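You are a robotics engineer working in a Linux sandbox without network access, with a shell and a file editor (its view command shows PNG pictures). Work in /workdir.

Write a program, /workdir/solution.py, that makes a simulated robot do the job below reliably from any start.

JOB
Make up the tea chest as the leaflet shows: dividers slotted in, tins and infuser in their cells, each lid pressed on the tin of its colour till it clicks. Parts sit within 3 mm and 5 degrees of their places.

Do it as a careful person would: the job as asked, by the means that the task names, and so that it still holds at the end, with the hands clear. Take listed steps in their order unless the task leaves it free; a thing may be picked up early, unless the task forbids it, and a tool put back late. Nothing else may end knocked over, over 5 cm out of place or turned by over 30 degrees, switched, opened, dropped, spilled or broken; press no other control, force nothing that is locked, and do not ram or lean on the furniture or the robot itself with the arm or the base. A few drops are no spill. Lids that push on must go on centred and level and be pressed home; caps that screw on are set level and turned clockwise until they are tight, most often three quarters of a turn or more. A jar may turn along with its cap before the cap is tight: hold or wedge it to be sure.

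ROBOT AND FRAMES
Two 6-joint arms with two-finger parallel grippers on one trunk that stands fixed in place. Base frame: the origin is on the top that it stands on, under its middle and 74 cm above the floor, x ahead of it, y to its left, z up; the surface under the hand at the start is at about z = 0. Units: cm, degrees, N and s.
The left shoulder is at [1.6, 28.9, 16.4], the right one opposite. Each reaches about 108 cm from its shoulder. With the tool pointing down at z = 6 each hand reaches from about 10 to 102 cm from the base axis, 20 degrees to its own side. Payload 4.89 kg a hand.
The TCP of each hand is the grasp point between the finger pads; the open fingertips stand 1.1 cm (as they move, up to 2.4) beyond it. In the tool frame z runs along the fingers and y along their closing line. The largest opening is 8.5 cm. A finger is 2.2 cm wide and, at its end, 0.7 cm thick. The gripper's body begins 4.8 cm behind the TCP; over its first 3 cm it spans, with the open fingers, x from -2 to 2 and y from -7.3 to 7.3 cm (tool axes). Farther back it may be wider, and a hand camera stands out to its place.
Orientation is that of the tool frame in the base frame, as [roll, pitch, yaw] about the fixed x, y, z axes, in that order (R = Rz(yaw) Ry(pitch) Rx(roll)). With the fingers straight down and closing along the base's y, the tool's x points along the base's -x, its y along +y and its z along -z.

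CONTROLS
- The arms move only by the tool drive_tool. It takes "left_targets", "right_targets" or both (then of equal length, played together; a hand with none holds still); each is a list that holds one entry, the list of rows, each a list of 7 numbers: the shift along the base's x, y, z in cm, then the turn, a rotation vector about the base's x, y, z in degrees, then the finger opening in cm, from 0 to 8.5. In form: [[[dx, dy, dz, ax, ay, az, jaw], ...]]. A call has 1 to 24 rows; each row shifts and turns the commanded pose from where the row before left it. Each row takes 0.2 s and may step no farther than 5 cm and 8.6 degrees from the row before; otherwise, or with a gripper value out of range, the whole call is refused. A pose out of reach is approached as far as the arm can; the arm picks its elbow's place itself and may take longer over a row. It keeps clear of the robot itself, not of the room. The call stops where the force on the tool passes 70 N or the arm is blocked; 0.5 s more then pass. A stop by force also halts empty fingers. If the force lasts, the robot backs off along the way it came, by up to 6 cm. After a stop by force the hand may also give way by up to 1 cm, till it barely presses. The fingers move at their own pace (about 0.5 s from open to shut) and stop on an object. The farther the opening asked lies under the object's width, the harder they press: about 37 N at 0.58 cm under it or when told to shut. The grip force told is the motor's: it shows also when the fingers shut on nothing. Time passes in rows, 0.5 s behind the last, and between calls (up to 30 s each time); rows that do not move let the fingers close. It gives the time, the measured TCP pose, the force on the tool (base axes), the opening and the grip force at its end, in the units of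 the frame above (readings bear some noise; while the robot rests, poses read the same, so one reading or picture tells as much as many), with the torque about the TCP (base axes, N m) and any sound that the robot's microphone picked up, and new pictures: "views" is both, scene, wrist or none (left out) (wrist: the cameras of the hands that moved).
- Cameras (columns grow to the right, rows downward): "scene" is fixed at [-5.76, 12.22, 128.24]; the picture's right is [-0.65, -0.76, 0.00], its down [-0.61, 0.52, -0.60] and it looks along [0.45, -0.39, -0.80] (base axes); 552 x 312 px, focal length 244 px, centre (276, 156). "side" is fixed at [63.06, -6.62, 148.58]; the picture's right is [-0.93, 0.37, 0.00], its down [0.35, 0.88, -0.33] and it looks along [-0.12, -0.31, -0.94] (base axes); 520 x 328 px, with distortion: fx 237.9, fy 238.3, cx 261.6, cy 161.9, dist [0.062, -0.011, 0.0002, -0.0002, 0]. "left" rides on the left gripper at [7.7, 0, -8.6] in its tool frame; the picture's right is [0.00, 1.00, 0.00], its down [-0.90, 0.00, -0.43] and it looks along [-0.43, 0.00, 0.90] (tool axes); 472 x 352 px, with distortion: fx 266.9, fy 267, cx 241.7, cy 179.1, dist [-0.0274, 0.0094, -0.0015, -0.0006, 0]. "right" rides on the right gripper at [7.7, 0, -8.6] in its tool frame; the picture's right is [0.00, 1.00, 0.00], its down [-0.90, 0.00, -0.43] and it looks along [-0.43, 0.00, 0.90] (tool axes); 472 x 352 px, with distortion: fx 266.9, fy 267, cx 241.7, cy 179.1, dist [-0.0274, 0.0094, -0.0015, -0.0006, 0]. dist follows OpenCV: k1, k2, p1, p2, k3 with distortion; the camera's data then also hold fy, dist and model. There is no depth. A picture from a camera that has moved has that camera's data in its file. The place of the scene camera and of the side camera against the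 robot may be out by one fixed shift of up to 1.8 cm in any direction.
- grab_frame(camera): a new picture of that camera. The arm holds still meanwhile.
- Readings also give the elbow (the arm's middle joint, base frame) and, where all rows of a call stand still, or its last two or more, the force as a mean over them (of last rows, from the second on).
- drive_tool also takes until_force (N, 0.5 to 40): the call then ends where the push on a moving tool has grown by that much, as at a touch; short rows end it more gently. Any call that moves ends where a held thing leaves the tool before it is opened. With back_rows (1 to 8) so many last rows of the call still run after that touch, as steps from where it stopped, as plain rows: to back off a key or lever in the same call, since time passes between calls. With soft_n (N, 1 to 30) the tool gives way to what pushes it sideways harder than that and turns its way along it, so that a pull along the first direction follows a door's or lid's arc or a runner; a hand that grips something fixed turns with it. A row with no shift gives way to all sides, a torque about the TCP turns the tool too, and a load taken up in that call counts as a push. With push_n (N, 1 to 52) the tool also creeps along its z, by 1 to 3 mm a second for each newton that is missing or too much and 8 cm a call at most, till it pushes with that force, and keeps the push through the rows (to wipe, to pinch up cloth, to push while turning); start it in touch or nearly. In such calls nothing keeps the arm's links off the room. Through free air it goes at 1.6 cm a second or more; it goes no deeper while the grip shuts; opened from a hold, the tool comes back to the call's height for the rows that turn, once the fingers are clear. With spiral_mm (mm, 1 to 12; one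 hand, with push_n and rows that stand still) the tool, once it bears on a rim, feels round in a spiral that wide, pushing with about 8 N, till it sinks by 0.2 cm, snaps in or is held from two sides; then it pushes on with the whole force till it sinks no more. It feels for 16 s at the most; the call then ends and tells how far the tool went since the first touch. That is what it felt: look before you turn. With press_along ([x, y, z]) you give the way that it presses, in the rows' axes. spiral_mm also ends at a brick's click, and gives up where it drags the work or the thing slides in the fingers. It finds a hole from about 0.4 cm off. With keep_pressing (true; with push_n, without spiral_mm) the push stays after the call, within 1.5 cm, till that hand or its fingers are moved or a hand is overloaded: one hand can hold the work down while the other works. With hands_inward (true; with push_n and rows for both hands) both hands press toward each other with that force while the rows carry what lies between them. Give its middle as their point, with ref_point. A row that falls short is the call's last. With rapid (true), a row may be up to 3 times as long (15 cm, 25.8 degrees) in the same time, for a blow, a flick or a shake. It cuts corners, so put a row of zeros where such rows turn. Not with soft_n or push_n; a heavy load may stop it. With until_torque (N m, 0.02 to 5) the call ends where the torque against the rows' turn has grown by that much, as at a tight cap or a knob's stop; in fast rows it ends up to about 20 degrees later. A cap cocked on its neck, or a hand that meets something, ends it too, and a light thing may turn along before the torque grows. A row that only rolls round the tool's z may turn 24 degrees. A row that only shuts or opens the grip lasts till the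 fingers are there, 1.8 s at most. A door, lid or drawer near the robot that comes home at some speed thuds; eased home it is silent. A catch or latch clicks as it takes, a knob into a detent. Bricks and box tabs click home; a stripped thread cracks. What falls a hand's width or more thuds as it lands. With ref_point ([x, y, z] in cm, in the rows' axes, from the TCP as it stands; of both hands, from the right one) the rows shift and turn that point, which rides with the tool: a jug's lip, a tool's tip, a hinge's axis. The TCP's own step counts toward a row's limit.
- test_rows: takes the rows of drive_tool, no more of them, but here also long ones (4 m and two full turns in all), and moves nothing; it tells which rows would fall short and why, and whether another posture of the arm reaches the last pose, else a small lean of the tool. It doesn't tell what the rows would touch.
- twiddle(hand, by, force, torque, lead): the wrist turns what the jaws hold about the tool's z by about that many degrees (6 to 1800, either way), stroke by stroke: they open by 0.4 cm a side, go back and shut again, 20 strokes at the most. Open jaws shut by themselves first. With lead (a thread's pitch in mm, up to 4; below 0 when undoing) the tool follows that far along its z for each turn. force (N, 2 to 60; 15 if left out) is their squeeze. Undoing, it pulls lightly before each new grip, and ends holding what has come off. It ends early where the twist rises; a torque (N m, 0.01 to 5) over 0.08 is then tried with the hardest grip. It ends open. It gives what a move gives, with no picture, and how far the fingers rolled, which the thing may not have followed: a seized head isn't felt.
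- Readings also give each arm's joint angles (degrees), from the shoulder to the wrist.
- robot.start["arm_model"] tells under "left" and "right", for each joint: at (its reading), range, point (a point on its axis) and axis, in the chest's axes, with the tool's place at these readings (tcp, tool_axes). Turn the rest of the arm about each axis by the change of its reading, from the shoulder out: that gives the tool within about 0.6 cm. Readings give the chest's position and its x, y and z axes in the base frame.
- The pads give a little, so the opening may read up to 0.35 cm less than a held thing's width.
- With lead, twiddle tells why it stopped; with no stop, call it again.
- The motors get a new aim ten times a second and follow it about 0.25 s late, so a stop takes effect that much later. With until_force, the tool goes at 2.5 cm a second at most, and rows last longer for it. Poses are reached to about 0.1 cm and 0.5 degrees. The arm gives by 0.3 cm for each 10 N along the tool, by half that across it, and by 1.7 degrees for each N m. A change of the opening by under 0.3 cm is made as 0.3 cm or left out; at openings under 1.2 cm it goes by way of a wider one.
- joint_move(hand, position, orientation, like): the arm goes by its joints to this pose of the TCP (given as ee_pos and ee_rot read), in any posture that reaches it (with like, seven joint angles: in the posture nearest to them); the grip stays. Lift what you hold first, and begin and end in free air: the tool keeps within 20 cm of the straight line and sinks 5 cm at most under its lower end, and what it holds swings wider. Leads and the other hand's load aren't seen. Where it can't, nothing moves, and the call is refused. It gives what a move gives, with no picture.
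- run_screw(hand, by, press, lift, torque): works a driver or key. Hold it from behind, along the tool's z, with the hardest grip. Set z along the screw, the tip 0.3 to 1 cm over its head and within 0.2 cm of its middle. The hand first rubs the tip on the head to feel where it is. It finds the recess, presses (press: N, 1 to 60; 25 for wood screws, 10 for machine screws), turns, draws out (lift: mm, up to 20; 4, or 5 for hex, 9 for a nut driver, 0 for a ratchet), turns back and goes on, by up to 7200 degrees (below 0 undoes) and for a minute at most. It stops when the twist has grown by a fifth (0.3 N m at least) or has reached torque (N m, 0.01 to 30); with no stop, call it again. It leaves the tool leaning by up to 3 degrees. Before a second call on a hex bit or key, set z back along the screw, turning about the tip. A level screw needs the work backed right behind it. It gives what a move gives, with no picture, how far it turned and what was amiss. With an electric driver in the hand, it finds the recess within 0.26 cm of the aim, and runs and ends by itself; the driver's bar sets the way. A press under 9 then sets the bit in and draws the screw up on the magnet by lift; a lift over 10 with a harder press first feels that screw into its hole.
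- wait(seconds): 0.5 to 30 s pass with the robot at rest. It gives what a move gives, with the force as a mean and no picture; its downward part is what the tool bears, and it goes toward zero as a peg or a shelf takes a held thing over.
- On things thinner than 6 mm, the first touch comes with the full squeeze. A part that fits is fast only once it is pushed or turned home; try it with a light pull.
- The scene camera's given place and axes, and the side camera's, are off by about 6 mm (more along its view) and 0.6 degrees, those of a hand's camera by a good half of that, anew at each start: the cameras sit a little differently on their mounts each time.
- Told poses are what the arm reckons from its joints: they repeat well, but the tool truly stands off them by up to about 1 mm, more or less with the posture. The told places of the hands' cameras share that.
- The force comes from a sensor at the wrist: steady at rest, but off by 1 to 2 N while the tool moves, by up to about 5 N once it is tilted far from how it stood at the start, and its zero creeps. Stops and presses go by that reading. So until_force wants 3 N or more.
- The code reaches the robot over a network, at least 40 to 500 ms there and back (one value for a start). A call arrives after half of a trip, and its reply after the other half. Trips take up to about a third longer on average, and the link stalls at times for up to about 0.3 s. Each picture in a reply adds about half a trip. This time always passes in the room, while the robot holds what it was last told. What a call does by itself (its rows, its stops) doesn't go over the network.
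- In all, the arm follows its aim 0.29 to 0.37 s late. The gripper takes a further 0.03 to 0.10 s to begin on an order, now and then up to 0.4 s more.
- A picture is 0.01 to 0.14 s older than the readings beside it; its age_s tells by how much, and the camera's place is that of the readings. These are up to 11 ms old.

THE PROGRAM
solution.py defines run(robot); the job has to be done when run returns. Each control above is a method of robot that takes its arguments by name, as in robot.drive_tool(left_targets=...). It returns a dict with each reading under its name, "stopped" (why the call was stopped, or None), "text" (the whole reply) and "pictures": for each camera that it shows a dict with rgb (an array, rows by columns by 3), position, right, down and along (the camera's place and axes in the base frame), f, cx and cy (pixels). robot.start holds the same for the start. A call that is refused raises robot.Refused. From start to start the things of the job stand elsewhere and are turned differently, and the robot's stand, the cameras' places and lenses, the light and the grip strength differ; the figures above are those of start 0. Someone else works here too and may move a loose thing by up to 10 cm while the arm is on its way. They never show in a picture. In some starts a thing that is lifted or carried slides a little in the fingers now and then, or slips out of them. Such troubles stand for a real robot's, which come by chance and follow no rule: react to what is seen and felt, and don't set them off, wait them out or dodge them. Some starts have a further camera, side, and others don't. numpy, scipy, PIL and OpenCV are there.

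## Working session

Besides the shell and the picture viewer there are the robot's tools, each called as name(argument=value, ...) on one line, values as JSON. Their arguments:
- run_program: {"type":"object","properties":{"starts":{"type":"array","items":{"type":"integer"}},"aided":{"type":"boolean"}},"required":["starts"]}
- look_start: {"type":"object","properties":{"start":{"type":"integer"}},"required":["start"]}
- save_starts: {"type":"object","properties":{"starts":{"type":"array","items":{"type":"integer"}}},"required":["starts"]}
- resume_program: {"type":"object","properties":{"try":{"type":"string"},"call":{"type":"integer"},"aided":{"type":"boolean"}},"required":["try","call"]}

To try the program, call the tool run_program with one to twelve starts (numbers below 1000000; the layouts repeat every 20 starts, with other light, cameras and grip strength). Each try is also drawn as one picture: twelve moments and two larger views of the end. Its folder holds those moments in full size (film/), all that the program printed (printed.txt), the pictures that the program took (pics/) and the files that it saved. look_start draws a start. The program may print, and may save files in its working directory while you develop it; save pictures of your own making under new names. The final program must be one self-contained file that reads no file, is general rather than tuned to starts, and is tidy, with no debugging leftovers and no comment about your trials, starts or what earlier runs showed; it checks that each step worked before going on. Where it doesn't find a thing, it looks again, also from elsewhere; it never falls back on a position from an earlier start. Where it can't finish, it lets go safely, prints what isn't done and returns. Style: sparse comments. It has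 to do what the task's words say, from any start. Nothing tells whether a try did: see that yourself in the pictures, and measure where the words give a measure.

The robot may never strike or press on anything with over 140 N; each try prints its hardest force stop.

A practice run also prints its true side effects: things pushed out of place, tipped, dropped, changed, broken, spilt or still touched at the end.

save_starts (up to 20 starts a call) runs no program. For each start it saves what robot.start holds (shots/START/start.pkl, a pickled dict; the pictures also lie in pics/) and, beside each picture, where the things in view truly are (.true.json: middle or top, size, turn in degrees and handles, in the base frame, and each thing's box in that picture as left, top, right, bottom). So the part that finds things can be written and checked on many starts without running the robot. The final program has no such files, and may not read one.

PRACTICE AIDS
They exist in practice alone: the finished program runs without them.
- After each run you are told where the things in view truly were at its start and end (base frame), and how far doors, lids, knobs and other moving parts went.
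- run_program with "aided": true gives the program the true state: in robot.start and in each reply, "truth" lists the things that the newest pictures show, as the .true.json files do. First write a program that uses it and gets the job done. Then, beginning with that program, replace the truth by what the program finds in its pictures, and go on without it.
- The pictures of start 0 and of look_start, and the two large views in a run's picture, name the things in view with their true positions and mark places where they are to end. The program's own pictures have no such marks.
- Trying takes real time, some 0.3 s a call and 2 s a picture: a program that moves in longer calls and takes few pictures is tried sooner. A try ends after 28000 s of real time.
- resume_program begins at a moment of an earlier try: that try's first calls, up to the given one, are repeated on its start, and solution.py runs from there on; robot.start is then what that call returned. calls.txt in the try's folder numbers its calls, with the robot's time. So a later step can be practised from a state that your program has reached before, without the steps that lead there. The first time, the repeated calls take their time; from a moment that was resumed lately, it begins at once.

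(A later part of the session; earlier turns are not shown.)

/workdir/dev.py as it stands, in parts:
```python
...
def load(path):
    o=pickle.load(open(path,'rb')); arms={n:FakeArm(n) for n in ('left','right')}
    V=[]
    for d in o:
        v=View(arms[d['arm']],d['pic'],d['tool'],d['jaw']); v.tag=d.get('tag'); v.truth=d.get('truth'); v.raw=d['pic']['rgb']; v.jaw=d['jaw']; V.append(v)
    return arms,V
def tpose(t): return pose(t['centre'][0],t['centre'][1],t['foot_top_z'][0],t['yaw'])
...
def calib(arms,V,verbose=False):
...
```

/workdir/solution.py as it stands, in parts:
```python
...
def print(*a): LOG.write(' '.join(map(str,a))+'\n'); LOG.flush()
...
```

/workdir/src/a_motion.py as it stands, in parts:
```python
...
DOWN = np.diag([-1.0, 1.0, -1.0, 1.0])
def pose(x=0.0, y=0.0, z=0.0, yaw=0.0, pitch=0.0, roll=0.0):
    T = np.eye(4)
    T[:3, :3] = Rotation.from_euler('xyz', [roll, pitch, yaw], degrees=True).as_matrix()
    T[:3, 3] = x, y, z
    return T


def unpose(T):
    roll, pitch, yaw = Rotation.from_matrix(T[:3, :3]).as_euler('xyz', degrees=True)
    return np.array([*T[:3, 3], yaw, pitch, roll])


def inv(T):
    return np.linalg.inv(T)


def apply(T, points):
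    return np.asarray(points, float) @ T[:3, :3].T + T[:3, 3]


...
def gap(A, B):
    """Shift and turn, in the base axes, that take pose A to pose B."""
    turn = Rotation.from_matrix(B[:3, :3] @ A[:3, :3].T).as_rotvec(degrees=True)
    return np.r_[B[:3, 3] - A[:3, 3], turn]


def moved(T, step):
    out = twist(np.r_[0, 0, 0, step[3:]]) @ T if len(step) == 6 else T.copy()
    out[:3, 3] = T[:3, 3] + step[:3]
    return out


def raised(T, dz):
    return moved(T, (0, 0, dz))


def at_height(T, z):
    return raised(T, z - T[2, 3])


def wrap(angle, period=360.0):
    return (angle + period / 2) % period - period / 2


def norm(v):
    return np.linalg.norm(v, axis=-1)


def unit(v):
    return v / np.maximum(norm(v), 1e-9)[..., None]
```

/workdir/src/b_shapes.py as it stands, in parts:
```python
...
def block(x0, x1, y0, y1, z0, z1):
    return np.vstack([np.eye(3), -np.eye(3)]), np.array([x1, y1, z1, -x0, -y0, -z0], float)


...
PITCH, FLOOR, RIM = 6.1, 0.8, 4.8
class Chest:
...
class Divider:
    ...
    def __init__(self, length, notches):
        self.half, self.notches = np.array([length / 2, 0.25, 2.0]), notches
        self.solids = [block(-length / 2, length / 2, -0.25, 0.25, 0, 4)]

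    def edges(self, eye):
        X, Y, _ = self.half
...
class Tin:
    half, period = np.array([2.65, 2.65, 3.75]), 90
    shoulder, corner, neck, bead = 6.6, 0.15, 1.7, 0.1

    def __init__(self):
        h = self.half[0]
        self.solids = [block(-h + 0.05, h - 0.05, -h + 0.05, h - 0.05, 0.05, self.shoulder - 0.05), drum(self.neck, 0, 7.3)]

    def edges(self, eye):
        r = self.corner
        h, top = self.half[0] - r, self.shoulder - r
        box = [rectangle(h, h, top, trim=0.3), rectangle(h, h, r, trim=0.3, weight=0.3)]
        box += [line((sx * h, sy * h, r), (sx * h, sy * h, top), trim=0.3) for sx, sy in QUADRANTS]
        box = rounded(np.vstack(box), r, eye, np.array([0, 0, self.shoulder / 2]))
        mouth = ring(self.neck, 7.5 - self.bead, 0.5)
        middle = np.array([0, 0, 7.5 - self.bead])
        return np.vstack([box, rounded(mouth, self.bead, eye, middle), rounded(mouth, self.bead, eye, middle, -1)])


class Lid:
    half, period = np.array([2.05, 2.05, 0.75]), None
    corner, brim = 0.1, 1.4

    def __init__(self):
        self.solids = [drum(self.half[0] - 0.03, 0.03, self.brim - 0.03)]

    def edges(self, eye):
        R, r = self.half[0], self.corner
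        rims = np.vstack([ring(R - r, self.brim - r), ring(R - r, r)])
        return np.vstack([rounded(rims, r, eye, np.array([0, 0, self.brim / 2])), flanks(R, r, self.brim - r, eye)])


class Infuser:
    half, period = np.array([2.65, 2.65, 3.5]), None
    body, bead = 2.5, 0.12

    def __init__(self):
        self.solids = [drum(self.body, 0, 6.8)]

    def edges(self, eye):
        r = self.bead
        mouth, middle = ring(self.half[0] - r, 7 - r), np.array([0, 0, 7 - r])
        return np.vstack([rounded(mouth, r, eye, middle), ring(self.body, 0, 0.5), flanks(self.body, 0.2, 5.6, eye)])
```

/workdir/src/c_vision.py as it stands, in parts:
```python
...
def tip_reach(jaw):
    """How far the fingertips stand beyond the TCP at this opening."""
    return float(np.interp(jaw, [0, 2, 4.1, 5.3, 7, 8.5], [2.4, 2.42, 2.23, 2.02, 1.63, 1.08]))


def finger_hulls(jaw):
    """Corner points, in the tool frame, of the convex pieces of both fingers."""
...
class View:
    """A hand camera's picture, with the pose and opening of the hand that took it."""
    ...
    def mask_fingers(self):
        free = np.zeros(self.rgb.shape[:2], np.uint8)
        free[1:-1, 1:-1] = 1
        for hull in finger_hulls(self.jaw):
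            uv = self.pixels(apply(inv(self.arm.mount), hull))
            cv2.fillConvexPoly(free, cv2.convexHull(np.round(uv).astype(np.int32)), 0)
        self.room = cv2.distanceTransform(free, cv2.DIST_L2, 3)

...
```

View /workdir/v/a.png

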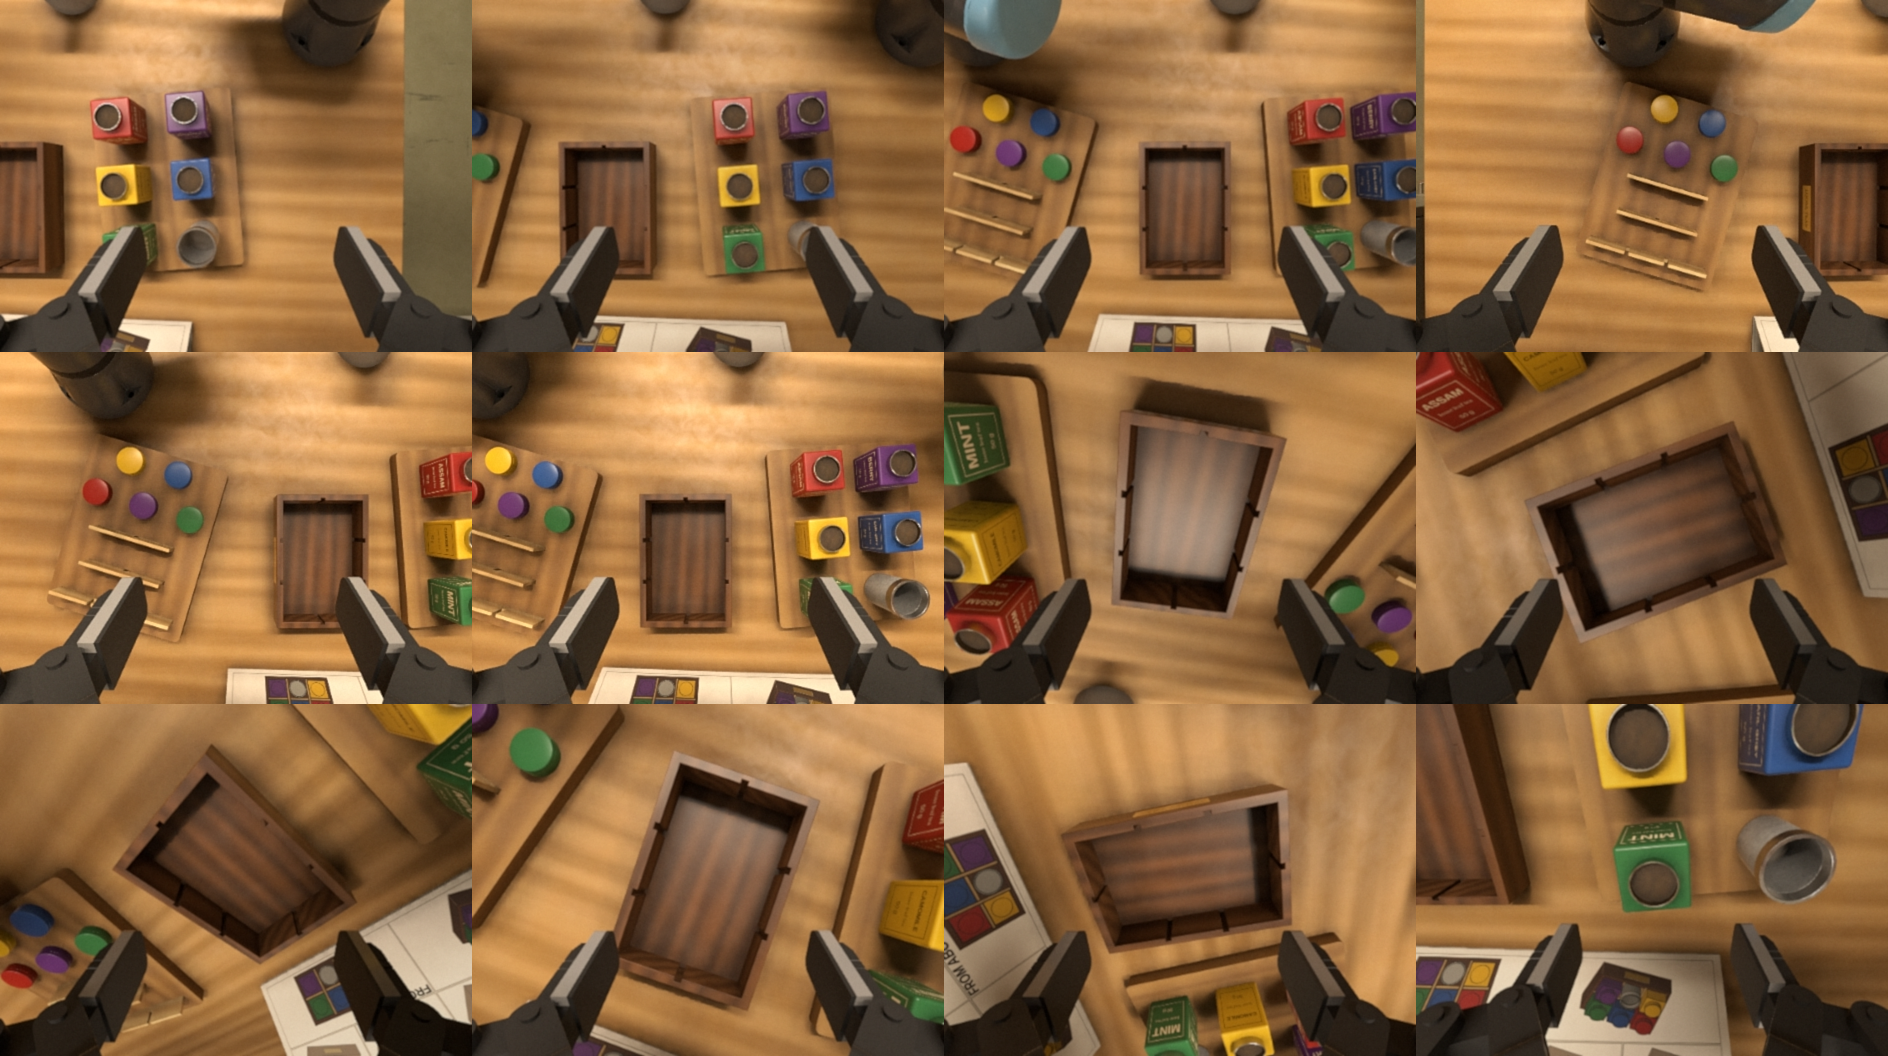

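View /workdir/v/b.png

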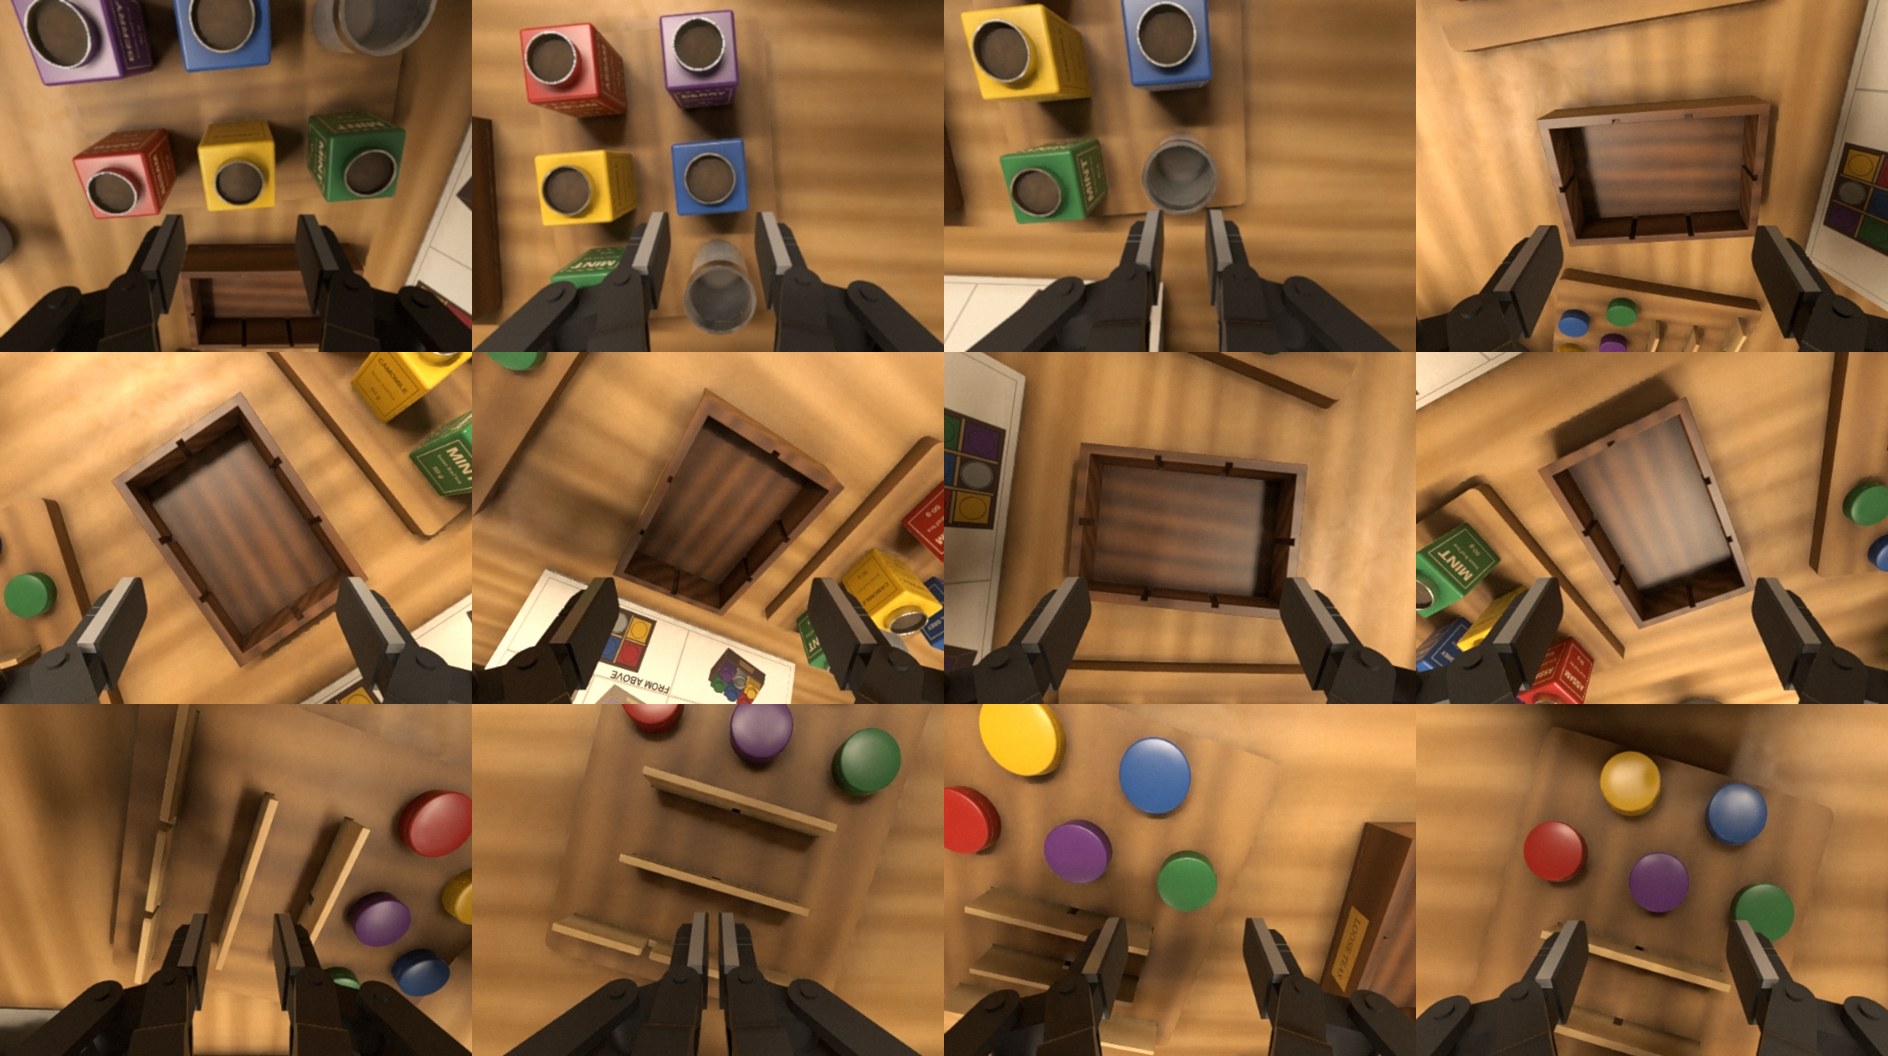

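```bash
cd /workdir; cat > t3.py <<'E'
from dev import *
import time
data=[]
for p in sorted(glob.glob('runs/006*/views.pkl')):
    arms,V=load(p); C=calib(arms,V); data.append((arms,V,C))
pickle.dump([{n:a.mount for n,a in d[0].items()} for d in data],open('mounts.pkl','wb'))
def things(V):
    out={}
    for v in V:
        for t in v.truth:
            n=t['name']
            if n=='short divider':
                k=[m for m in out if m.startswith('short') and norm(out[m][:2,3]-t['centre'][:2])<1]
                n=k[0] if k else 'short divider %d'%len([m for m in out if m.startswith('short')])
            out[n]=tpose(t)
    return out
def shape(n):
    if 'lid' in n: return Lid()
    if 'tea tin' in n: return Tin()
    if 'infuser' in n: return Infuser()
    if 'long' in n: return Divider(18.4,(-3.05,3.05))
    if 'short' in n: return Divider(12.4,())
    if 'chest' in n: return Chest()
def score(kind,arm,idx):
    tot=0;n_=0; errs=[]
    for arms,V,C in data:
        th=things(V[idx[0]:idx[0]+1]+V[:6]); th.update({k:v for k,v in things(V[idx[0]:idx[-1]+1]).items() if 'short' not in k})
        for n,T in th.items():
            if kind not in n or 'board' in n: continue
            oth=[(shape(m),U) for m,U in th.items() if m!=n and shape(m) and norm(U[:2,3]-T[:2,3])<15]
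            F,s,k=fit([V[i] for i in idx],shape(n),T,others=oth,reaches=(4,2,2))
            tot+=s*k;n_+=k
            if k>40: errs.append(gap(T,F)[[0,1,2,5]])
    return tot/n_,np.mean(errs,0),np.std(errs,0)
for cls,kind,idx,params in ((Tin,'tea tin',[11,12,13,14],dict(shoulder=(6.3,6.4,6.5,6.6,6.7),corner=(.05,.1,.15,.2,.3),neck=(1.6,1.65,1.7,1.75,1.8),bead=(.04,.07,.1,.13))),
    (Lid,'lid',[20,21,22,23],dict(brim=(1.2,1.3,1.4,1.5),corner=(.02,.05,.1,.2))),(Infuser,'infuser',[11,12,13,14],dict(body=(2.4,2.45,2.5,2.55,2.6),bead=(.05,.12,.2)))):
    for k,vals in params.items():
        r=[]
        for v in vals:
            setattr(cls,k,v); r.append(score(kind,None,idx))
        best=int(np.argmax([x[0] for x in r])); setattr(cls,k,vals[best]); print(kind,k,[(v,round(float(x[0]),3)) for v,x in zip(vals,r)],r[best][1],r[best][2])
print('div',score('divider',None,[20,21,22,23]))
E
time python t3.py
```

```text
tea tin shoulder [(6.3, 0.681), (6.4, 0.708), (6.5, 0.705), (6.6, 0.675), (6.7, 0.642)] [ 0.003 -0.036  0.008  0.101] [0.04  0.036 0.008 0.645]
tea tin corner [(0.05, 0.696), (0.1, 0.703), (0.15, 0.708), (0.2, 0.707), (0.3, 0.71)] [ 0.009 -0.025  0.007  0.043] [0.033 0.035 0.006 0.657]
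tea tin neck [(1.6, 0.6), (1.65, 0.645), (1.7, 0.71), (1.75, 0.632), (1.8, 0.595)] [ 0.009 -0.025  0.007  0.043] [0.033 0.035 0.006 0.657]
tea tin bead [(0.04, 0.648), (0.07, 0.715), (0.1, 0.71), (0.13, 0.645)] [ 0.014 -0.015  0.004  0.083] [0.029 0.034 0.006 0.611]
lid brim [(1.2, 0.593), (1.3, 0.666), (1.4, 0.698), (1.5, 0.678)] [-0.043  0.032 -0.007  0.   ] [0.031 0.033 0.006 0.   ]
lid corner [(0.02, 0.703), (0.05, 0.707), (0.1, 0.698), (0.2, 0.631)] [-0.044  0.028 -0.003  0.   ] [0.034 0.033 0.008 0.   ]
infuser body [(2.4, 0.656), (2.45, 0.693), (2.5, 0.713), (2.55, 0.695), (2.6, 0.648)] [0.032 0.006 0.007 0.   ] [0.042 0.038 0.002 0.   ]
infuser bead [(0.05, 0.713), (0.12, 0.713), (0.2, 0.687)] [ 0.009 -0.002  0.     0.   ] [0.04  0.038 0.001 0.   ]
div (np.float64(0.8703093462884703), array([-0.022,  0.039, -0.014, -0.202]), array([0.023, 0.053, 0.005, 0.197]))
real	0m21.811s
user	0m21.648s
sys	0m0.328s
```

```bash
cd /workdir; cat > t4.py <<'E'
from dev import *
import json
for s in range(20):
    T={}
    for f in glob.glob(f'shots/{s}/**/*.true.json',recursive=True):
        j=json.load(open(f)); j=j if isinstance(j,list) else j.get('things',j)
        for t in j: T[t['name']]=t
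    if s==0: print([ (k,{a:b for a,b in v.items() if a!='box'}) for k,v in T.items() if 'lea' in k or 'stand' in k], list(T))
    c=T['wooden tea chest']; lf=[v for k,v in T.items() if 'leaflet' in k][0]
    C=pose(*c['centre'],c['yaw']); mx=apply(C,[(a*9.8,b*6.75,0) for a,b in QUADRANTS])[:,0].max()
    print(s,c['centre'][:2],c['yaw'],'maxx %.1f'%mx,'leaf',lf['centre'],lf['yaw'],'long',T['long divider']['centre'][:2],'tins',max((v['centre'][:2] for k,v in T.items() if 'tea tin' in k or 'infuser' in k)))
E
python t4.py; python - <<'E'
import pickle,numpy as np
d=pickle.load(open('/workdir/shots/0/start.pkl','rb'))
print(d['arm_model']['right'])
E
```

```text
[('tea chest leaflet', {'name': 'tea chest leaflet', 'centre': [64.6, -1.5, 13.3], 'size': [42.0, 19.3, 26.5], 'yaw': -92.0, 'tilt': 0, 'foot_top_z': [0.0, 26.5]})] ['wooden tea chest', 'long divider', 'short divider', 'red tea tin', 'blue tea tin', 'green tea tin', 'yellow tea tin', 'purple tea tin', 'tea infuser', 'red tin lid', 'blue tin lid', 'green tin lid', 'yellow tin lid', 'purple tin lid', 'tea chest leaflet']
0 [36.3, -8.1] 0.0 maxx 46.1 leaf [64.6, -1.5, 13.3] -92.0 long [43.6, -39.7] tins [41.8, 12.1]
{'at': [-11.38, -10.22, 0.0, 102.55, 92.29, 90.0, -11.39], 'range': [[-170.0, 170.0], [-95.0, 112.0], [0.0, 0.0], [2.0, 164.0], [-66.0, 273.0], [-170.0, 170.0], [-175.0, 175.0]], 'point': [[6.0, -42.0, 0.0], [8.72, -28.47, 0.0], [8.72, -28.47, 0.0], [-1.26, -39.83, 41.83], [37.14, -47.55, 40.24], [39.65, -35.1, 40.24], [49.45, -37.08, 30.23]], 'axis': [[0.0, 0.0, 1.0], [0.1973, 0.9803, 0.0], [0.0, 0.0, 0.0], [0.1973, 0.9803, 0.0], [-0.1973, -0.9803, 0.0], [-0.9803, 0.1973, 0.0007], [-0.0007, 0.0001, -1.0]], 'slides': [False, False, False, False, False, False, False], 'tcp': [49.44, -37.07, 16.03], 'tool_axes':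 [[-1.0, -0.0001, 0.0007], [-0.0001, 1.0, 0.0001], [-0.0007, 0.0001, -1.0]]}Traceback (most recent call last):
  File "/workdir/t4.py", line 9, in <module>
    c=T['wooden tea chest']; lf=[v for k,v in T.items() if 'leaflet' in k][0]
                                ~~~~~~~~~~~~~~~~~~~~~~~~~~~~~~~~~~~~~~~~~~^^^
IndexError: list index out of range
```

```bash
cd /workdir; sed -i "s/lf=\[v for k,v in T.items() if 'leaflet' in k\]\[0\]/lf=([v for k,v in T.items() if 'leaflet' in k]+[dict(centre=None,yaw=None)])[0]/" t4.py; sed -i "s/T\['long divider'\]\['centre'\]\[:2\]/T.get('long divider',{}).get('centre')/" t4.py; python t4.py | tail -20
```

```text
0 [36.3, -8.1] 0.0 maxx 46.1 leaf [64.6, -1.5, 13.3] -92.0 long [43.6, -39.7, 2.8] tins [41.8, 12.1]
1 [32.5, -13.4] 17.0 maxx 43.8 leaf None None long [42.7, -38.6, 2.8] tins [43.4, 14.7]
2 [33.4, 0.5] 94.0 maxx 40.8 leaf [64.6, -8.1, 13.3] -92.0 long [43.6, -24.0, 2.8] tins [42.4, 20.5]
3 [35.0, 0.1] 127.0 maxx 46.3 leaf [63.4, -6.3, 13.3] -89.0 long [46.7, -26.9, 2.8] tins [43.0, 25.0]
4 [31.6, 0.2] -86.0 maxx 39.0 leaf [62.6, -12.0, 13.3] -103.0 long [43.3, -24.6, 2.8] tins [43.2, 33.4]
5 [32.2, -7.0] 110.0 maxx 41.9 leaf [66.3, -8.8, 13.3] -92.0 long [43.0, -37.7, 2.8] tins [43.1, 20.8]
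6 [32.5, 1.3] 132.0 maxx 44.1 leaf [65.6, -4.1, 13.3] -92.0 long [47.0, -28.3, 2.8] tins [44.2, 25.0]
7 [31.5, 0.7] 41.0 maxx 43.3 leaf [65.5, -0.6, 13.3] -102.0 long [44.4, -31.9, 2.8] tins [41.0, 20.4]
8 [30.4, -11.9] 148.0 maxx 42.3 leaf [63.3, -10.3, 13.3] -87.0 long [43.2, -36.2, 2.8] tins [43.3, 20.4]
9 [38.3, 1.0] 110.0 maxx 48.0 leaf [63.5, -10.2, 13.3] -80.0 long [43.2, -28.8, 2.8] tins [42.2, 26.2]
10 [29.7, -5.5] 19.0 maxx 41.2 leaf [62.4, 10.5, 13.3] -85.0 long [44.5, -29.8, 2.8] tins [41.1, 25.9]
11 [33.4, -8.2] 173.0 maxx 43.9 leaf [58.9, 4.3, 13.3] -88.0 long [43.4, -33.8, 2.8] tins [41.0, 16.3]
12 [32.1, -16.3] -163.0 maxx 43.4 leaf None None long [42.7, -38.9, 2.8] tins [42.2, 15.8]
13 [31.9, -3.7] 25.0 maxx 43.6 leaf [64.7, 7.6, 13.3] -96.0 long [46.3, -28.5, 2.8] tins [41.8, 26.2]
14 [33.6, -8.4] -172.0 maxx 44.2 leaf [65.7, -6.5, 13.3] -78.0 long [43.2, -43.6, 2.8] tins [44.2, 22.7]
15 [27.0, -0.5] -18.0 maxx 38.4 leaf [55.8, 1.3, 13.3] -90.0 long [37.9, -24.6, 2.8] tins [37.9, 29.8]
16 [29.9, -0.9] -16.0 maxx 41.2 leaf [62.4, -10.0, 13.3] -89.0 long [45.7, -26.4, 2.8] tins [43.1, 30.5]
17 [32.7, -3.0] -6.0 maxx 43.2 leaf [65.8, -5.3, 13.3] -83.0 long [43.9, -29.9, 2.8] tins [41.4, 26.4]
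18 [34.6, -5.2] 31.0 maxx 46.5 leaf [64.6, -10.7, 13.3] -87.0 long [44.0, -30.5, 2.8] tins [43.2, 21.9]
19 [34.8, -2.8] -158.0 maxx 46.4 leaf None None long [42.2, -34.2, 2.8] tins [44.0, 28.5]
```

```bash
cd /workdir; python - <<'E'
import re
s=open('src/b_shapes.py').read()
s=s.replace("shoulder, corner, neck, bead = 6.6, 0.15, 1.7, 0.1","shoulder, corner, neck, bead = 6.5, 0.25, 1.7, 0.08")
s=s.replace("corner, brim = 0.1, 1.4","corner, brim = 0.06, 1.42")
s=s.replace("body, bead = 2.5, 0.12","body, bead = 2.5, 0.09")
s=s.replace("block(-h + 0.05, h - 0.05, -h + 0.05, h - 0.05, 0.05, self.shoulder - 0.05)","block(-h, h, -h, h, 0.08, self.shoulder - 0.08)").replace("        h = self.half[0]\n        self.solids","        h = self.half[0] - 0.08\n        self.solids")
# grips
s=s.replace("""        self.solids = [block(-length / 2, length / 2, -0.25, 0.25, 0, 4)]
""","""        self.solids = [block(-length / 2, length / 2, -0.25, 0.25, 0, 4)]
        self.holds = [(x, 2.0, lean) for x in ((0,) if notches else (-2.3, 2.3)) for lean in (12, 22)]
""")
s=s.replace("""    shoulder, corner, neck, bead = 6.5, 0.25, 1.7, 0.08
""","""    shoulder, corner, neck, bead = 6.5, 0.25, 1.7, 0.08
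    holds = [(0, 4.5, 0), (-0.2, 4.65, 10), (-0.4, 4.8, 20), (-0.5, 4.9, 28)]
""")
s=s.replace("""    corner, brim = 0.06, 1.42
""","""    corner, brim = 0.06, 1.42
    holds = [(0, 0.4, 0), (0, 0.5, 10), (0.1, 0.6, 18), (0.2, 0.65, 25), (0.2, 0.75, 30)]
""")
s=s.replace("""    body, bead = 2.5, 0.09
""","""    body, bead = 2.5, 0.09
    holds = [(0, 5.8, 0), (0, 5.9, 10), (0, 6.0, 20), (0, 6.1, 28)]
""")
open('src/b_shapes.py','w').write(s)
E
cat > src/e_arm.py <<'E'


# Arms

class Trouble(Exception):
    pass


def hand_points(jaw):
    """Points all over the fingers, the gripper's body and its camera, in the tool frame."""
    boxes = [((-4, 4), (-4.5, 4.5), (-12, -7)), ((-2, 2), (-4, 4), (-7, -4.8)), ((5.5, 10), (-2.5, 2.5), (-11, -7.5))]
    hulls = finger_hulls(jaw) + [np.array(list(itertools.product(*box)), float) for box in boxes]
    s = np.linspace(0, 1, 6)[:, None]
    return np.vstack([a + s * (b - a) for hull in hulls for a, b in itertools.combinations(hull, 2)])


class Arm:
    def __init__(self, robot, name):
        self.robot, self.name = robot, name
        self.side = 1 if name == 'left' else -1
        self.base = np.array(robot.start['arm_model'][name]['point'][0][:2])
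        self.mount = MOUNT.copy()
        self.read(robot.start)
        self.aim, self.jaw = self.tool.copy(), 8.5

    def read(self, reply):
        roll, pitch, yaw = reply[self.name + '_ee_rot']
        self.tool = pose(*reply[self.name + '_ee_pos'], yaw, pitch, roll)
        self.width = reply[self.name + '_gripper_width']
        self.force = np.array(reply[self.name + '_wrist_force'])
        self.reply = reply

    def heading(self, point):
        d = point[:2] - self.base
        return math.degrees(math.atan2(d[1], d[0]) + self.side * math.asin(min(1, 13.4 / norm(d))))

    def coords(self, T):
        """Place and angles of a tool pose, its yaw taken within the wrist's range."""
        c = unpose(T @ DOWN)
        middle = self.heading(apply(T, (0, 0, -24)))
        c[3] = middle + wrap(c[3] - middle)
        return c

    def rows(self, A, B, step=3.0, turn=6.0, eased=False):
        a, b = self.coords(A), self.coords(B)
        n = max(1, math.ceil(norm((b - a)[:3]) / step), math.ceil(np.abs((b - a)[3:]).sum() / turn))
        shares = np.r_[0, np.cumsum([0.3, 0.7] + [1] * (n - 1) + [0.7, 0.3] if eased else [1] * n)]
        way = [pose(*(a + (b - a) * s)) for s in shares / shares[-1]]
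        return [[*gap(p, q).tolist(), self.jaw] for p, q in zip(way, way[1:])]

    def rest(self, n):
        return [[0.0] * 6 + [self.jaw]] * n

    def drive(self, rows, **options):
        """Returns why the rows were cut short, or None."""
        for i in range(0, len(rows), 24):
            self.read(self.robot.drive_tool(**{self.name + '_targets': [rows[i:i + 24]]}, **options))
            for row in rows[i:i + 24]:
                self.aim = moved(self.aim, row[:6])
            error = gap(self.aim, self.tool)
            if self.reply['stopped'] or norm(error[:3]) > 0.7 or norm(error[3:]) > 3:
                self.aim = self.tool.copy()
                return self.reply['stopped'] or 'the arm fell short'
        return None

    def move(self, *way):
        legs = [self.rows(a, b, eased=True) for a, b in zip((self.aim, *way), way) if norm(gap(a, b)) > 1e-3]
        why = self.drive(sum(legs, []) + self.rest(1))
        if why:
            raise Trouble(why)

    def feel(self, T, force=4.0, step=0.25):
        """Go slowly towards T until something is touched."""
        return self.drive(self.rows(self.aim, T, step), until_force=force)

    def reaches(self, *way):
        rows = sum((self.rows(a, b, 100, 60) for a, b in zip((self.aim, *way), way)), [])
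        try:
            return 'fall short' not in self.robot.test_rows(**{self.name + '_targets': [rows]})['text']
        except self.robot.Refused:
            return False

    def grip(self, opening):
        self.jaw = float(np.clip(opening, 0, 8.5))
        self.drive(self.rest(3))

    def snap(self):
        self.drive(self.rest(2), views='wrist')
        picture = self.reply['pictures'].get(self.name) or self.robot.grab_frame(camera=self.name)['pictures'][self.name]
        return View(self, picture, self.tool, self.width)

    def viewpoint(self, point, distance, yaw=0.0, lean=25.0):
        T = pose(0, 0, 0, yaw, lean) @ DOWN
        return moved(T, np.array(point) - apply(T @ MOUNT, (0, 0, distance)))

    def settle(self, T, points, tolerance, tries=8):
        """Come down to T until these points, given in the tool frame, stand over their places.

        The joints stick on small steps, so each try backs off and comes in anew from the same side.
        """
        goal, aim = apply(T, points), T
        for i in range(tries):
            back = moved(aim, (0, 0.5, 0.9, 0, 0, 1.5))
            way = (self.aim, back, raised(aim, 0.6))
            rows = sum((self.rows(a, b, 1.5) for a, b in zip(way, way[1:])), []) + self.rows(way[-1], aim, 0.2)
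            why = self.drive(rows + self.rest(1))
            if why:
                raise Trouble(why)
            miss = goal - apply(self.tool, points)
            if norm(miss[:, :2]).max() < tolerance * (1 + 0.15 * i):
                break
            aim = moved(aim, np.r_[0.8 * miss.mean(0), 0, 0, 0.8 * gap(self.tool, T)[5]])
E
sed -i '1s/^/import itertools\n/' src/a_motion.py
cat > src/f_job.py <<'E'


# The job

COLOURS = ('red', 'blue', 'green', 'yellow', 'purple')
CELLS = dict(red=(-1, 0.5), blue=(0, 0.5), green=(1, 0.5), yellow=(-1, -0.5), infuser=(0, -0.5), purple=(1, -0.5))
SEAT = 6.5


class Thing:
    def __init__(self, name, shape, home=None, spot=None, colour=None):
        self.name, self.shape, self.home, self.spot, self.colour = name, shape, home, spot, colour
        self.pose, self.hand, self.held, self.done = None, None, None, False

    @property
    def place(self):
        return self.home.pose @ self.spot

    @property
    def now(self):
        return self.hand.tool @ self.held if self.hand else self.pose

    def turns(self):
        return [pose(yaw=a) for a in range(0, 360, self.shape.period or 15)]


def leaflet_steps(chest):
    """The parts in the leaflet's order; their spots are given with the chest's plate towards -y."""
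    def cell(key):
        return pose(*PITCH * np.array(CELLS[key]), FLOOR)

    parts = [Thing('long divider', Divider(18.4, (-PITCH / 2, PITCH / 2)), chest, pose(z=FLOOR))]
    parts += [Thing('short divider', Divider(12.4, ()), chest, pose(s * PITCH / 2, 0, FLOOR, 90)) for s in (-1, 1)]
    for row in (COLOURS[:3], COLOURS[3:]):
        tins = [Thing(c + ' tin', Tin(), chest, cell(c), c) for c in row]
        parts += tins + [Thing(tin.colour + ' lid', Lid(), tin, pose(z=SEAT), tin.colour) for tin in tins]
    return parts + [Thing('infuser', Infuser(), chest, cell('infuser'))]


class Job:
    def __init__(self, robot):
        self.arms = [Arm(robot, 'left'), Arm(robot, 'right')]
        self.chest = Thing('chest', Chest())
        self.parts = leaflet_steps(self.chest)
        self.front = 45.0

    def around(self, *but):
        return [(t.shape, t.now) for t in [self.chest] + self.parts if t not in but and t.pose is not None]

    def nearby(self, point, *but):
        return [(s, T) for s, T in self.around(*but) if norm(T[:2, 3] - point[:2]) < 14 + s.half[0]]

    def load(self, arm):
        return next((p for p in self.parts if p.hand is arm), None)

    # Getting about

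    def way(self, arm, T):
        """Up, across and down to T, just clear of all that stands near the way."""
        part = self.load(arm)
        hang = max(3.0, (part.held[2, 3] + 0.7) if part else 0)
        line = np.linspace(arm.aim[:2, 3], T[:2, 3], 20)
        span = max(7, part.shape.half[0] + 3 if part else 0)
        tops = [U[2, 3] + 2 * s.half[2] for s, U in self.around(part) if norm(line - U[:2, 3]).min() < span + s.half[0]]
        z = max(tops + [2]) + hang + 1.2
        return [at_height(arm.aim, max(z, arm.aim[2, 3])), at_height(T, max(z, T[2, 3])), T]

    def travel(self, arm, T):
        for other in self.arms:
            if other is not arm:
                self.park(other)
        arm.move(*self.way(arm, T))

    def park(self, arm):
        T = pose(36, 50 * arm.side, 26) @ DOWN
        if norm(gap(arm.aim, T)[:3]) > 2:
            arm.move(*self.way(arm, T))

    def strain(self, arm, T, jaw, others):
        """How ill a tool pose suits: fingers near things, the wrist near its limits, the hand near the leaflet."""
        points = apply(T, hand_points(jaw)) if others else None
        room = min([9] + [(apply(inv(U), points) @ A.T - b).max(1).min() for s, U in others for A, b in s.solids])
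        wrist = apply(T, (0, 0, -24))
        twisted = abs(arm.coords(T)[3] - arm.heading(wrist))
        ahead = max(x + r - 0.45 * z for (x, _, z), r in ((wrist, 6), (apply(T, (8, 0, -9)), 3))) - self.front - 4
        return (10 * max(0, 0.5 - room) + 100 * max(0, -room) + (twisted / 120) ** 2 + max(0, twisted - 160)
                + 2 * max(0, 22 - norm(wrist[:2] - arm.base)) + 2 * max(0, ahead))

    def grasp(self, part):
        """An arm and a tool pose, relative to the part, that suit both where it is and where it goes."""
        width, plans = 2 * part.shape.half[1], []
        here, there = self.nearby(part.pose[:3, 3], part), self.nearby(part.place[:3, 3], part)
        for arm in self.arms:
            far = 0.3 * max(0, norm(part.pose[:2, 3] - arm.base) - 40)
            for x, z, lean in part.shape.holds:
                hold = pose(x, 0, z, 0, lean) @ DOWN @ pose(z=-tip_reach(width))
                put = min(self.strain(arm, part.place @ turn @ hold, width + 0.4, there) for turn in part.turns())
                for turn in part.turns():
                    take = self.strain(arm, part.pose @ turn @ hold, width + 1.4, here)
                    plans.append((take + put + far + lean / 10, arm, turn @ hold))
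        for _, arm, hold in sorted(plans, key=lambda plan: plan[0])[:40]:
            T = part.pose @ hold
            if arm.reaches(*self.way(arm, raised(T, 6)), T):
                return arm, hold
        raise Trouble('out of reach')

    # Measuring

    def measure(self, thing, view, **options):
        T, share, seen = fit([view], thing.shape, thing.pose, others=self.nearby(thing.pose[:3, 3], thing), **options)
        return T if share > 0.4 and seen > 15 else None

    def measure_held(self, part, view):
        T, share, seen = fit([view], part.shape, part.now, (0.4, 0.08, 0.4, 0.1, 4, 0.1), reaches=(8, 5, 3, 2, 2), axes=view.tool)
        part.held = inv(view.tool) @ T
        return share

    # Handling

    def pick(self, part):
        arm, hold = self.grasp(part)
        width = 2 * part.shape.half[1]
        arm.jaw = width + 2.5
        self.travel(arm, raised(part.pose @ hold, 5.5))
        T = self.measure(part, arm.snap(), reaches=(8, 5, 3, 2, 2))
        if T is None:
            raise Trouble('not where it was')
        part.pose = T
        arm.jaw = width + 1.4
        arm.move(raised(T @ hold, 3))
        if arm.feel(T @ hold, 6, 0.5):
            raise Trouble('the fingers met something')
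        arm.grip(width - 0.8)
        if abs(arm.width - width + 0.1) > 0.35:
            raise Trouble('the grip is amiss')
        part.hand, part.held = arm, inv(arm.tool) @ part.pose
        self.measure_held(part, arm.snap())
        arm.feel(raised(arm.aim, 1.6), 12, 0.4)

    def put(self, part):
        arm, shape = part.hand, part.shape
        there = self.nearby(part.place[:3, 3], part)
        jaw = 2 * shape.half[1] + 0.4
        turn = min(part.turns(), key=lambda turn: self.strain(arm, part.place @ turn @ inv(part.held), jaw, there))
        depth = 1.0 if isinstance(shape, Lid) else RIM - FLOOR
        clear = 8.2 if isinstance(shape, (Tin, Infuser)) else depth + 1.2
        T = raised(part.place @ turn @ inv(part.held), clear)
        if isinstance(shape, Lid):
            T = moved(T, np.r_[-4.5 * unit(T[:2, 0]), 1])
        self.travel(arm, T)
        view = arm.snap()
        self.measure_held(part, view)
        part.home.pose = self.measure(part.home, view)
        corners = apply(part.held, [(s * shape.half[0], 0, 0) for s in (-1, 1)])
        for dx, dy in ((0, 0), (0, 0.07), (0, -0.07), (0.08, 0), (-0.08, 0), (0, 0.14), (0, -0.14)):
            T = part.place @ turn @ pose(dx, dy) @ inv(part.held)
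            arm.move(raised(T, max(depth + 1.2, arm.aim[2, 3] - T[2, 3])), raised(T, depth + 1.2))
            arm.settle(raised(T, depth + 0.35), corners, 0.025 if isinstance(shape, Divider) else 0.04)
            arm.feel(raised(arm.aim, -depth - 0.75), 4, 0.2)
            if arm.tool[2, 3] - T[2, 3] < (0.25 if depth > 1 else 5):
                break
        else:
            raise Trouble('does not go in')
        if isinstance(shape, Lid):
            arm.drive(arm.rest(10), push_n=30)
            arm.aim = arm.tool.copy()
        part.pose, part.hand = part.now, None
        arm.grip(2 * shape.half[1] + 0.4)
        arm.move(raised(arm.aim, 6))
        arm.jaw = 8.5
        part.pose = part.place @ turn
        T = self.measure(part, arm.snap())
        part.done = True

    def calibrate(self, arm, views):
        centre = apply(self.chest.pose, (0, 0, 4))
        for yaw, lean in ((-125, 0), (-65, 25), (0, -10), (65, 25), (125, 0)):
            self.travel(arm, arm.viewpoint(centre, 26, arm.heading(centre) + yaw, lean))
            views = views + [arm.snap()]
        T = fit(views, self.chest.shape, self.chest.pose, reaches=(12, 8, 5, 3, 2, 2), calibrate=True)[0]
        for view in views:
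            view.mask_fingers()
        self.chest.pose = fit(views, self.chest.shape, T, reaches=(2, 2), calibrate=True)[0]

    def survey(self):
        for arm in self.arms:
            arm.move(at_height(arm.aim, max(35, arm.aim[2, 3])), pose(36, 50 * arm.side, 33) @ DOWN)
        views = {}
        for arm, ys in zip(self.arms, ((28, 10, -8), (-38, -20, -2))):
            views[arm] = []
            for y in ys:
                self.travel(arm, arm.viewpoint((32, y, 0), 44))
                views[arm].append(arm.snap())
        self.detect(views)
        for arm in self.arms:
            self.calibrate(arm, views[arm])

    def run(self):
        self.survey()
        for part in self.parts:
            self.pick(part)
            self.put(part)
        for arm in self.arms:
            self.park(arm)


def run(robot):
    Job(robot).run()
E
cat > src/z_debug.py <<'E'


# ---- development only ----
import pickle, traceback, builtins, time
np.set_printoptions(suppress=True, precision=3, linewidth=200)
LOG = open('log.txt', 'w')
VIEWS, TRUTH = [], {}
def log(*a):
    LOG.write(' '.join(map(str, a)) + '\n'); LOG.flush()
def print(*a):
    log('PRINT', *a); builtins.print(*a)
def tpose(t): return pose(t['centre'][0], t['centre'][1], t['foot_top_z'][0], t['yaw'])
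CALLS = [0]
class Proxy:
    def __init__(s, r): s.r = r; s.start = r.start; s.Refused = r.Refused
    def __getattr__(s, k):
        f = getattr(s.r, k)
        def g(**kw):
            CALLS[0] += 1
            d = f(**kw)
            n = 'left' if 'left_targets' in kw else 'right'
            if k == 'test_rows': log('  #%d test' % CALLS[0], n, d['text'][:100].replace('\n', ' '))
            elif k == 'drive_tool':
                rows = np.array(kw[n + '_targets'][0]); r, p, y = d[n + '_ee_rot']
                extra = [l for l in d['text'].split('\n') if any(w in l.lower() for w in ('sound', 'click', 'heard', 'thud', 'spiral', 'push', 'press'))]
                log('  #%d t%.0f' % (CALLS[0], d['clock']), n[0], len(rows), rows[:, :3].sum(0).round(2), {a: b for a, b in kw.items() if 'targets' not in a} or '', '->',
                    unpose(pose(*d[n + '_ee_pos'], y, p, r) @ DOWN).round(2), 'w', d[n + '_gripper_width'], 'g', d[n + '_grasp_force'], 'F', d[n + '_wrist_force'], 'M', d[n + '_moment'], d['stopped'] or '', extra or '')
            for t in d.get('truth') or []:
                key = t['name']
                if key == 'short divider':
                    key = next((q for q in TRUTH if q.startswith(key) and norm(np.array(TRUTH[q]['centre']) - t['centre']) < 2), key + str(len(TRUTH)))
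                TRUTH[key] = t
            return d
        return g
_snap = Arm.snap
def snap(s):
    v = _snap(s); v.n = len(VIEWS)
    pic = dict(s.reply['pictures'][s.name]); v.pic = pic
    VIEWS.append(dict(arm=s.name, tool=v.tool, jaw=v.jaw, pic=pic, truth=s.reply.get('truth'), mount=s.mount.copy(), fits=[], call=CALLS[0],
                      world=[(t.name, None if t.pose is None else t.now.copy(), bool(t.hand)) for t in [JOB[0].chest] + JOB[0].parts]))
    log('  view', v.n)
    return v
Arm.snap = snap
_fit = fit
def fit(views, shape, T, *a, **k):
    out = _fit(views, shape, T, *a, **k)
    g = gap(T, out[0])
    if k.get('axes') is not None: g = np.r_[k['axes'][:3, :3].T @ g[:3], k['axes'][:3, :3].T @ g[3:]]
    log('    fit', type(shape).__name__, [v.n for v in views], 'held' if k.get('axes') is not None else '', unpose(out[0]).round(2), 'd', g.round(2), 'share %.2f seen %.0f' % out[1:])
    for v in views: VIEWS[v.n]['fits'].append((type(shape).__name__, float(shape.half[0]), T, out[0], out[1], out[2]))
    return out
def _wrap(cls, name):
    f = getattr(cls, name)
    def g(s, *a, **k):
        log(name.upper(), *[getattr(x, 'name', '') for x in a])
        return f(s, *a, **k)
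    setattr(cls, name, g)
for _n in ('pick', 'put', 'calibrate', 'find', 'press', 'check'):
    if hasattr(Job, _n): _wrap(Job, _n)
_settle = Arm.settle
def settle(s, T, points, *a, **k):
    c = CALLS[0]; r = _settle(s, T, points, *a, **k)
    log('    settled in', CALLS[0] - c, 'miss', (apply(T, points) - apply(s.tool, points)).round(3).tolist(), gap(s.tool, T)[3:].round(2))
    return r
Arm.settle = settle
if not hasattr(Job, 'detect'):
    def detect(s, views):
        s.chest.pose = tpose(TRUTH['wooden tea chest'])
        shorts = [t for k, t in TRUTH.items() if k.startswith('short')]
        for p in s.parts:
            n = p.name.replace(' tin', ' tea tin').replace(' lid', ' tin lid').replace('infuser', 'tea infuser')
            p.pose = tpose(shorts.pop() if n == 'short divider' else TRUTH[n])
    Job.detect = detect
JOB = []
def run(robot):
    JOB.append(Job(Proxy(robot)))
    try:
        JOB[0].run()
    except Exception:
        log(traceback.format_exc()); builtins.print(traceback.format_exc()[-400:])
    for v in VIEWS:
        v['pic']['rgb'] = np.array(v['pic']['rgb'])
    pickle.dump(VIEWS, open('views.pkl', 'wb'))
E
cat > build.sh <<'E'
#!/bin/bash
cd /workdir
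if [ "$1" = final ]; then cat src/[a-y]_*.py > solution.py; else cat src/[a-z]_*.py > solution.py; fi
python -m py_compile solution.py && wc -l solution.py
E
chmod +x build.sh; ./build.sh
```

```text
771 solution.py
```

run_program(starts=[0], aided=true)

```text
start 0: the program ran to its end; ended at 237 s after 93 calls; force stops 0; side effects: chest long is still touched; picture: runs/007_start0/film.png
truly, at the start (base frame, cm): wooden tea chest middle [36.3, -8.1, 2.4], turned 0.0 degrees; long divider middle [43.6, -39.7, 2.8], turned -106.0 degrees; short divider middle [33.1, -36.6, 2.8], turned -106.0 degrees; short divider middle [38.3, -38.1, 2.8], turned -106.0 degrees; red tea tin middle [23.9, 10.6, 5.8], turned -85.0 degrees; blue tea tin middle [32.0, 21.3, 5.8], turned -85.0 degrees; green tea tin middle [41.8, 12.1, 5.8], turned -85.0 degrees; yellow tea tin middle [32.8, 11.3, 5.8], turned -85.0 degrees; purple tea tin middle [23.0, 20.6, 5.8], turned -85.0 degrees; tea infuser middle [41.0, 22.1, 5.5], turned -85.0 degrees; red tin lid middle [26.0, -42.3, 2.8], turned -106.0 degrees; blue tin lid middle [23.4, -29.7, 2.8], turned -106.0 degrees; green tin lid middle [30.2, -27.9, 2.8], turned -106.0 degrees; yellow tin lid middle [21.3, -37.0, 2.8], turned -106.0 degrees; purple tin lid middle [28.1, -35.1, 2.8], turned -106.0 degrees; tea chest leaflet middle [64.6, -1.5, 13.3], turned -92.0 degrees
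truly, at the end (base frame, cm): wooden tea chest middle [36.1, -8.0, 2.4], turned 1.0 degrees; long divider middle [36.4, -8.2, 5.9], turned 0.0 degrees; short divider middle [33.1, -36.6, 2.8], turned -106.0 degrees; short divider middle [38.3, -38.1, 2.8], turned -106.0 degrees; red tea tin middle [23.9, 10.6, 5.8], turned -85.0 degrees; blue tea tin middle [32.0, 21.3, 5.8], turned -85.0 degrees; green tea tin middle [41.8, 12.1, 5.8], turned -85.0 degrees; yellow tea tin middle [32.8, 11.3, 5.8], turned -85.0 degrees; purple tea tin middle [23.0, 20.6, 5.8], turned -85.0 degrees; tea infuser middle [41.0, 22.1, 5.5], turned -85.0 degrees; red tin lid middle [26.0, -42.3, 2.8], turned -106.0 degrees; blue tin lid middle [23.4, -29.7, 2.8], turned -106.0 degrees; green tin lid middle [30.2, -27.9, 2.8], turned -106.0 degrees; yellow tin lid middle [21.3, -37.0, 2.8], turned -106.0 degrees; purple tin lid middle [28.1, -35.1, 2.8], turned -106.0 degrees; tea tin board middle [32.4, 16.3, 1.0], turned -85.0 degrees
Traceback (most recent call last):
  File "solution.py", line 766, in run
    JOB[0].run()
    ~~~~~~~~~~^^
  File "solution.py", line 682, in run
    self.put(part)
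    ~~~~~~~~^^^^^^
  File "solution.py", line 744, in g
    return f(s, *a, **k)
  File "solution.py", line 643, in put
    raise Trouble('does not go in')
<run_path>.Trouble: does not go in
```

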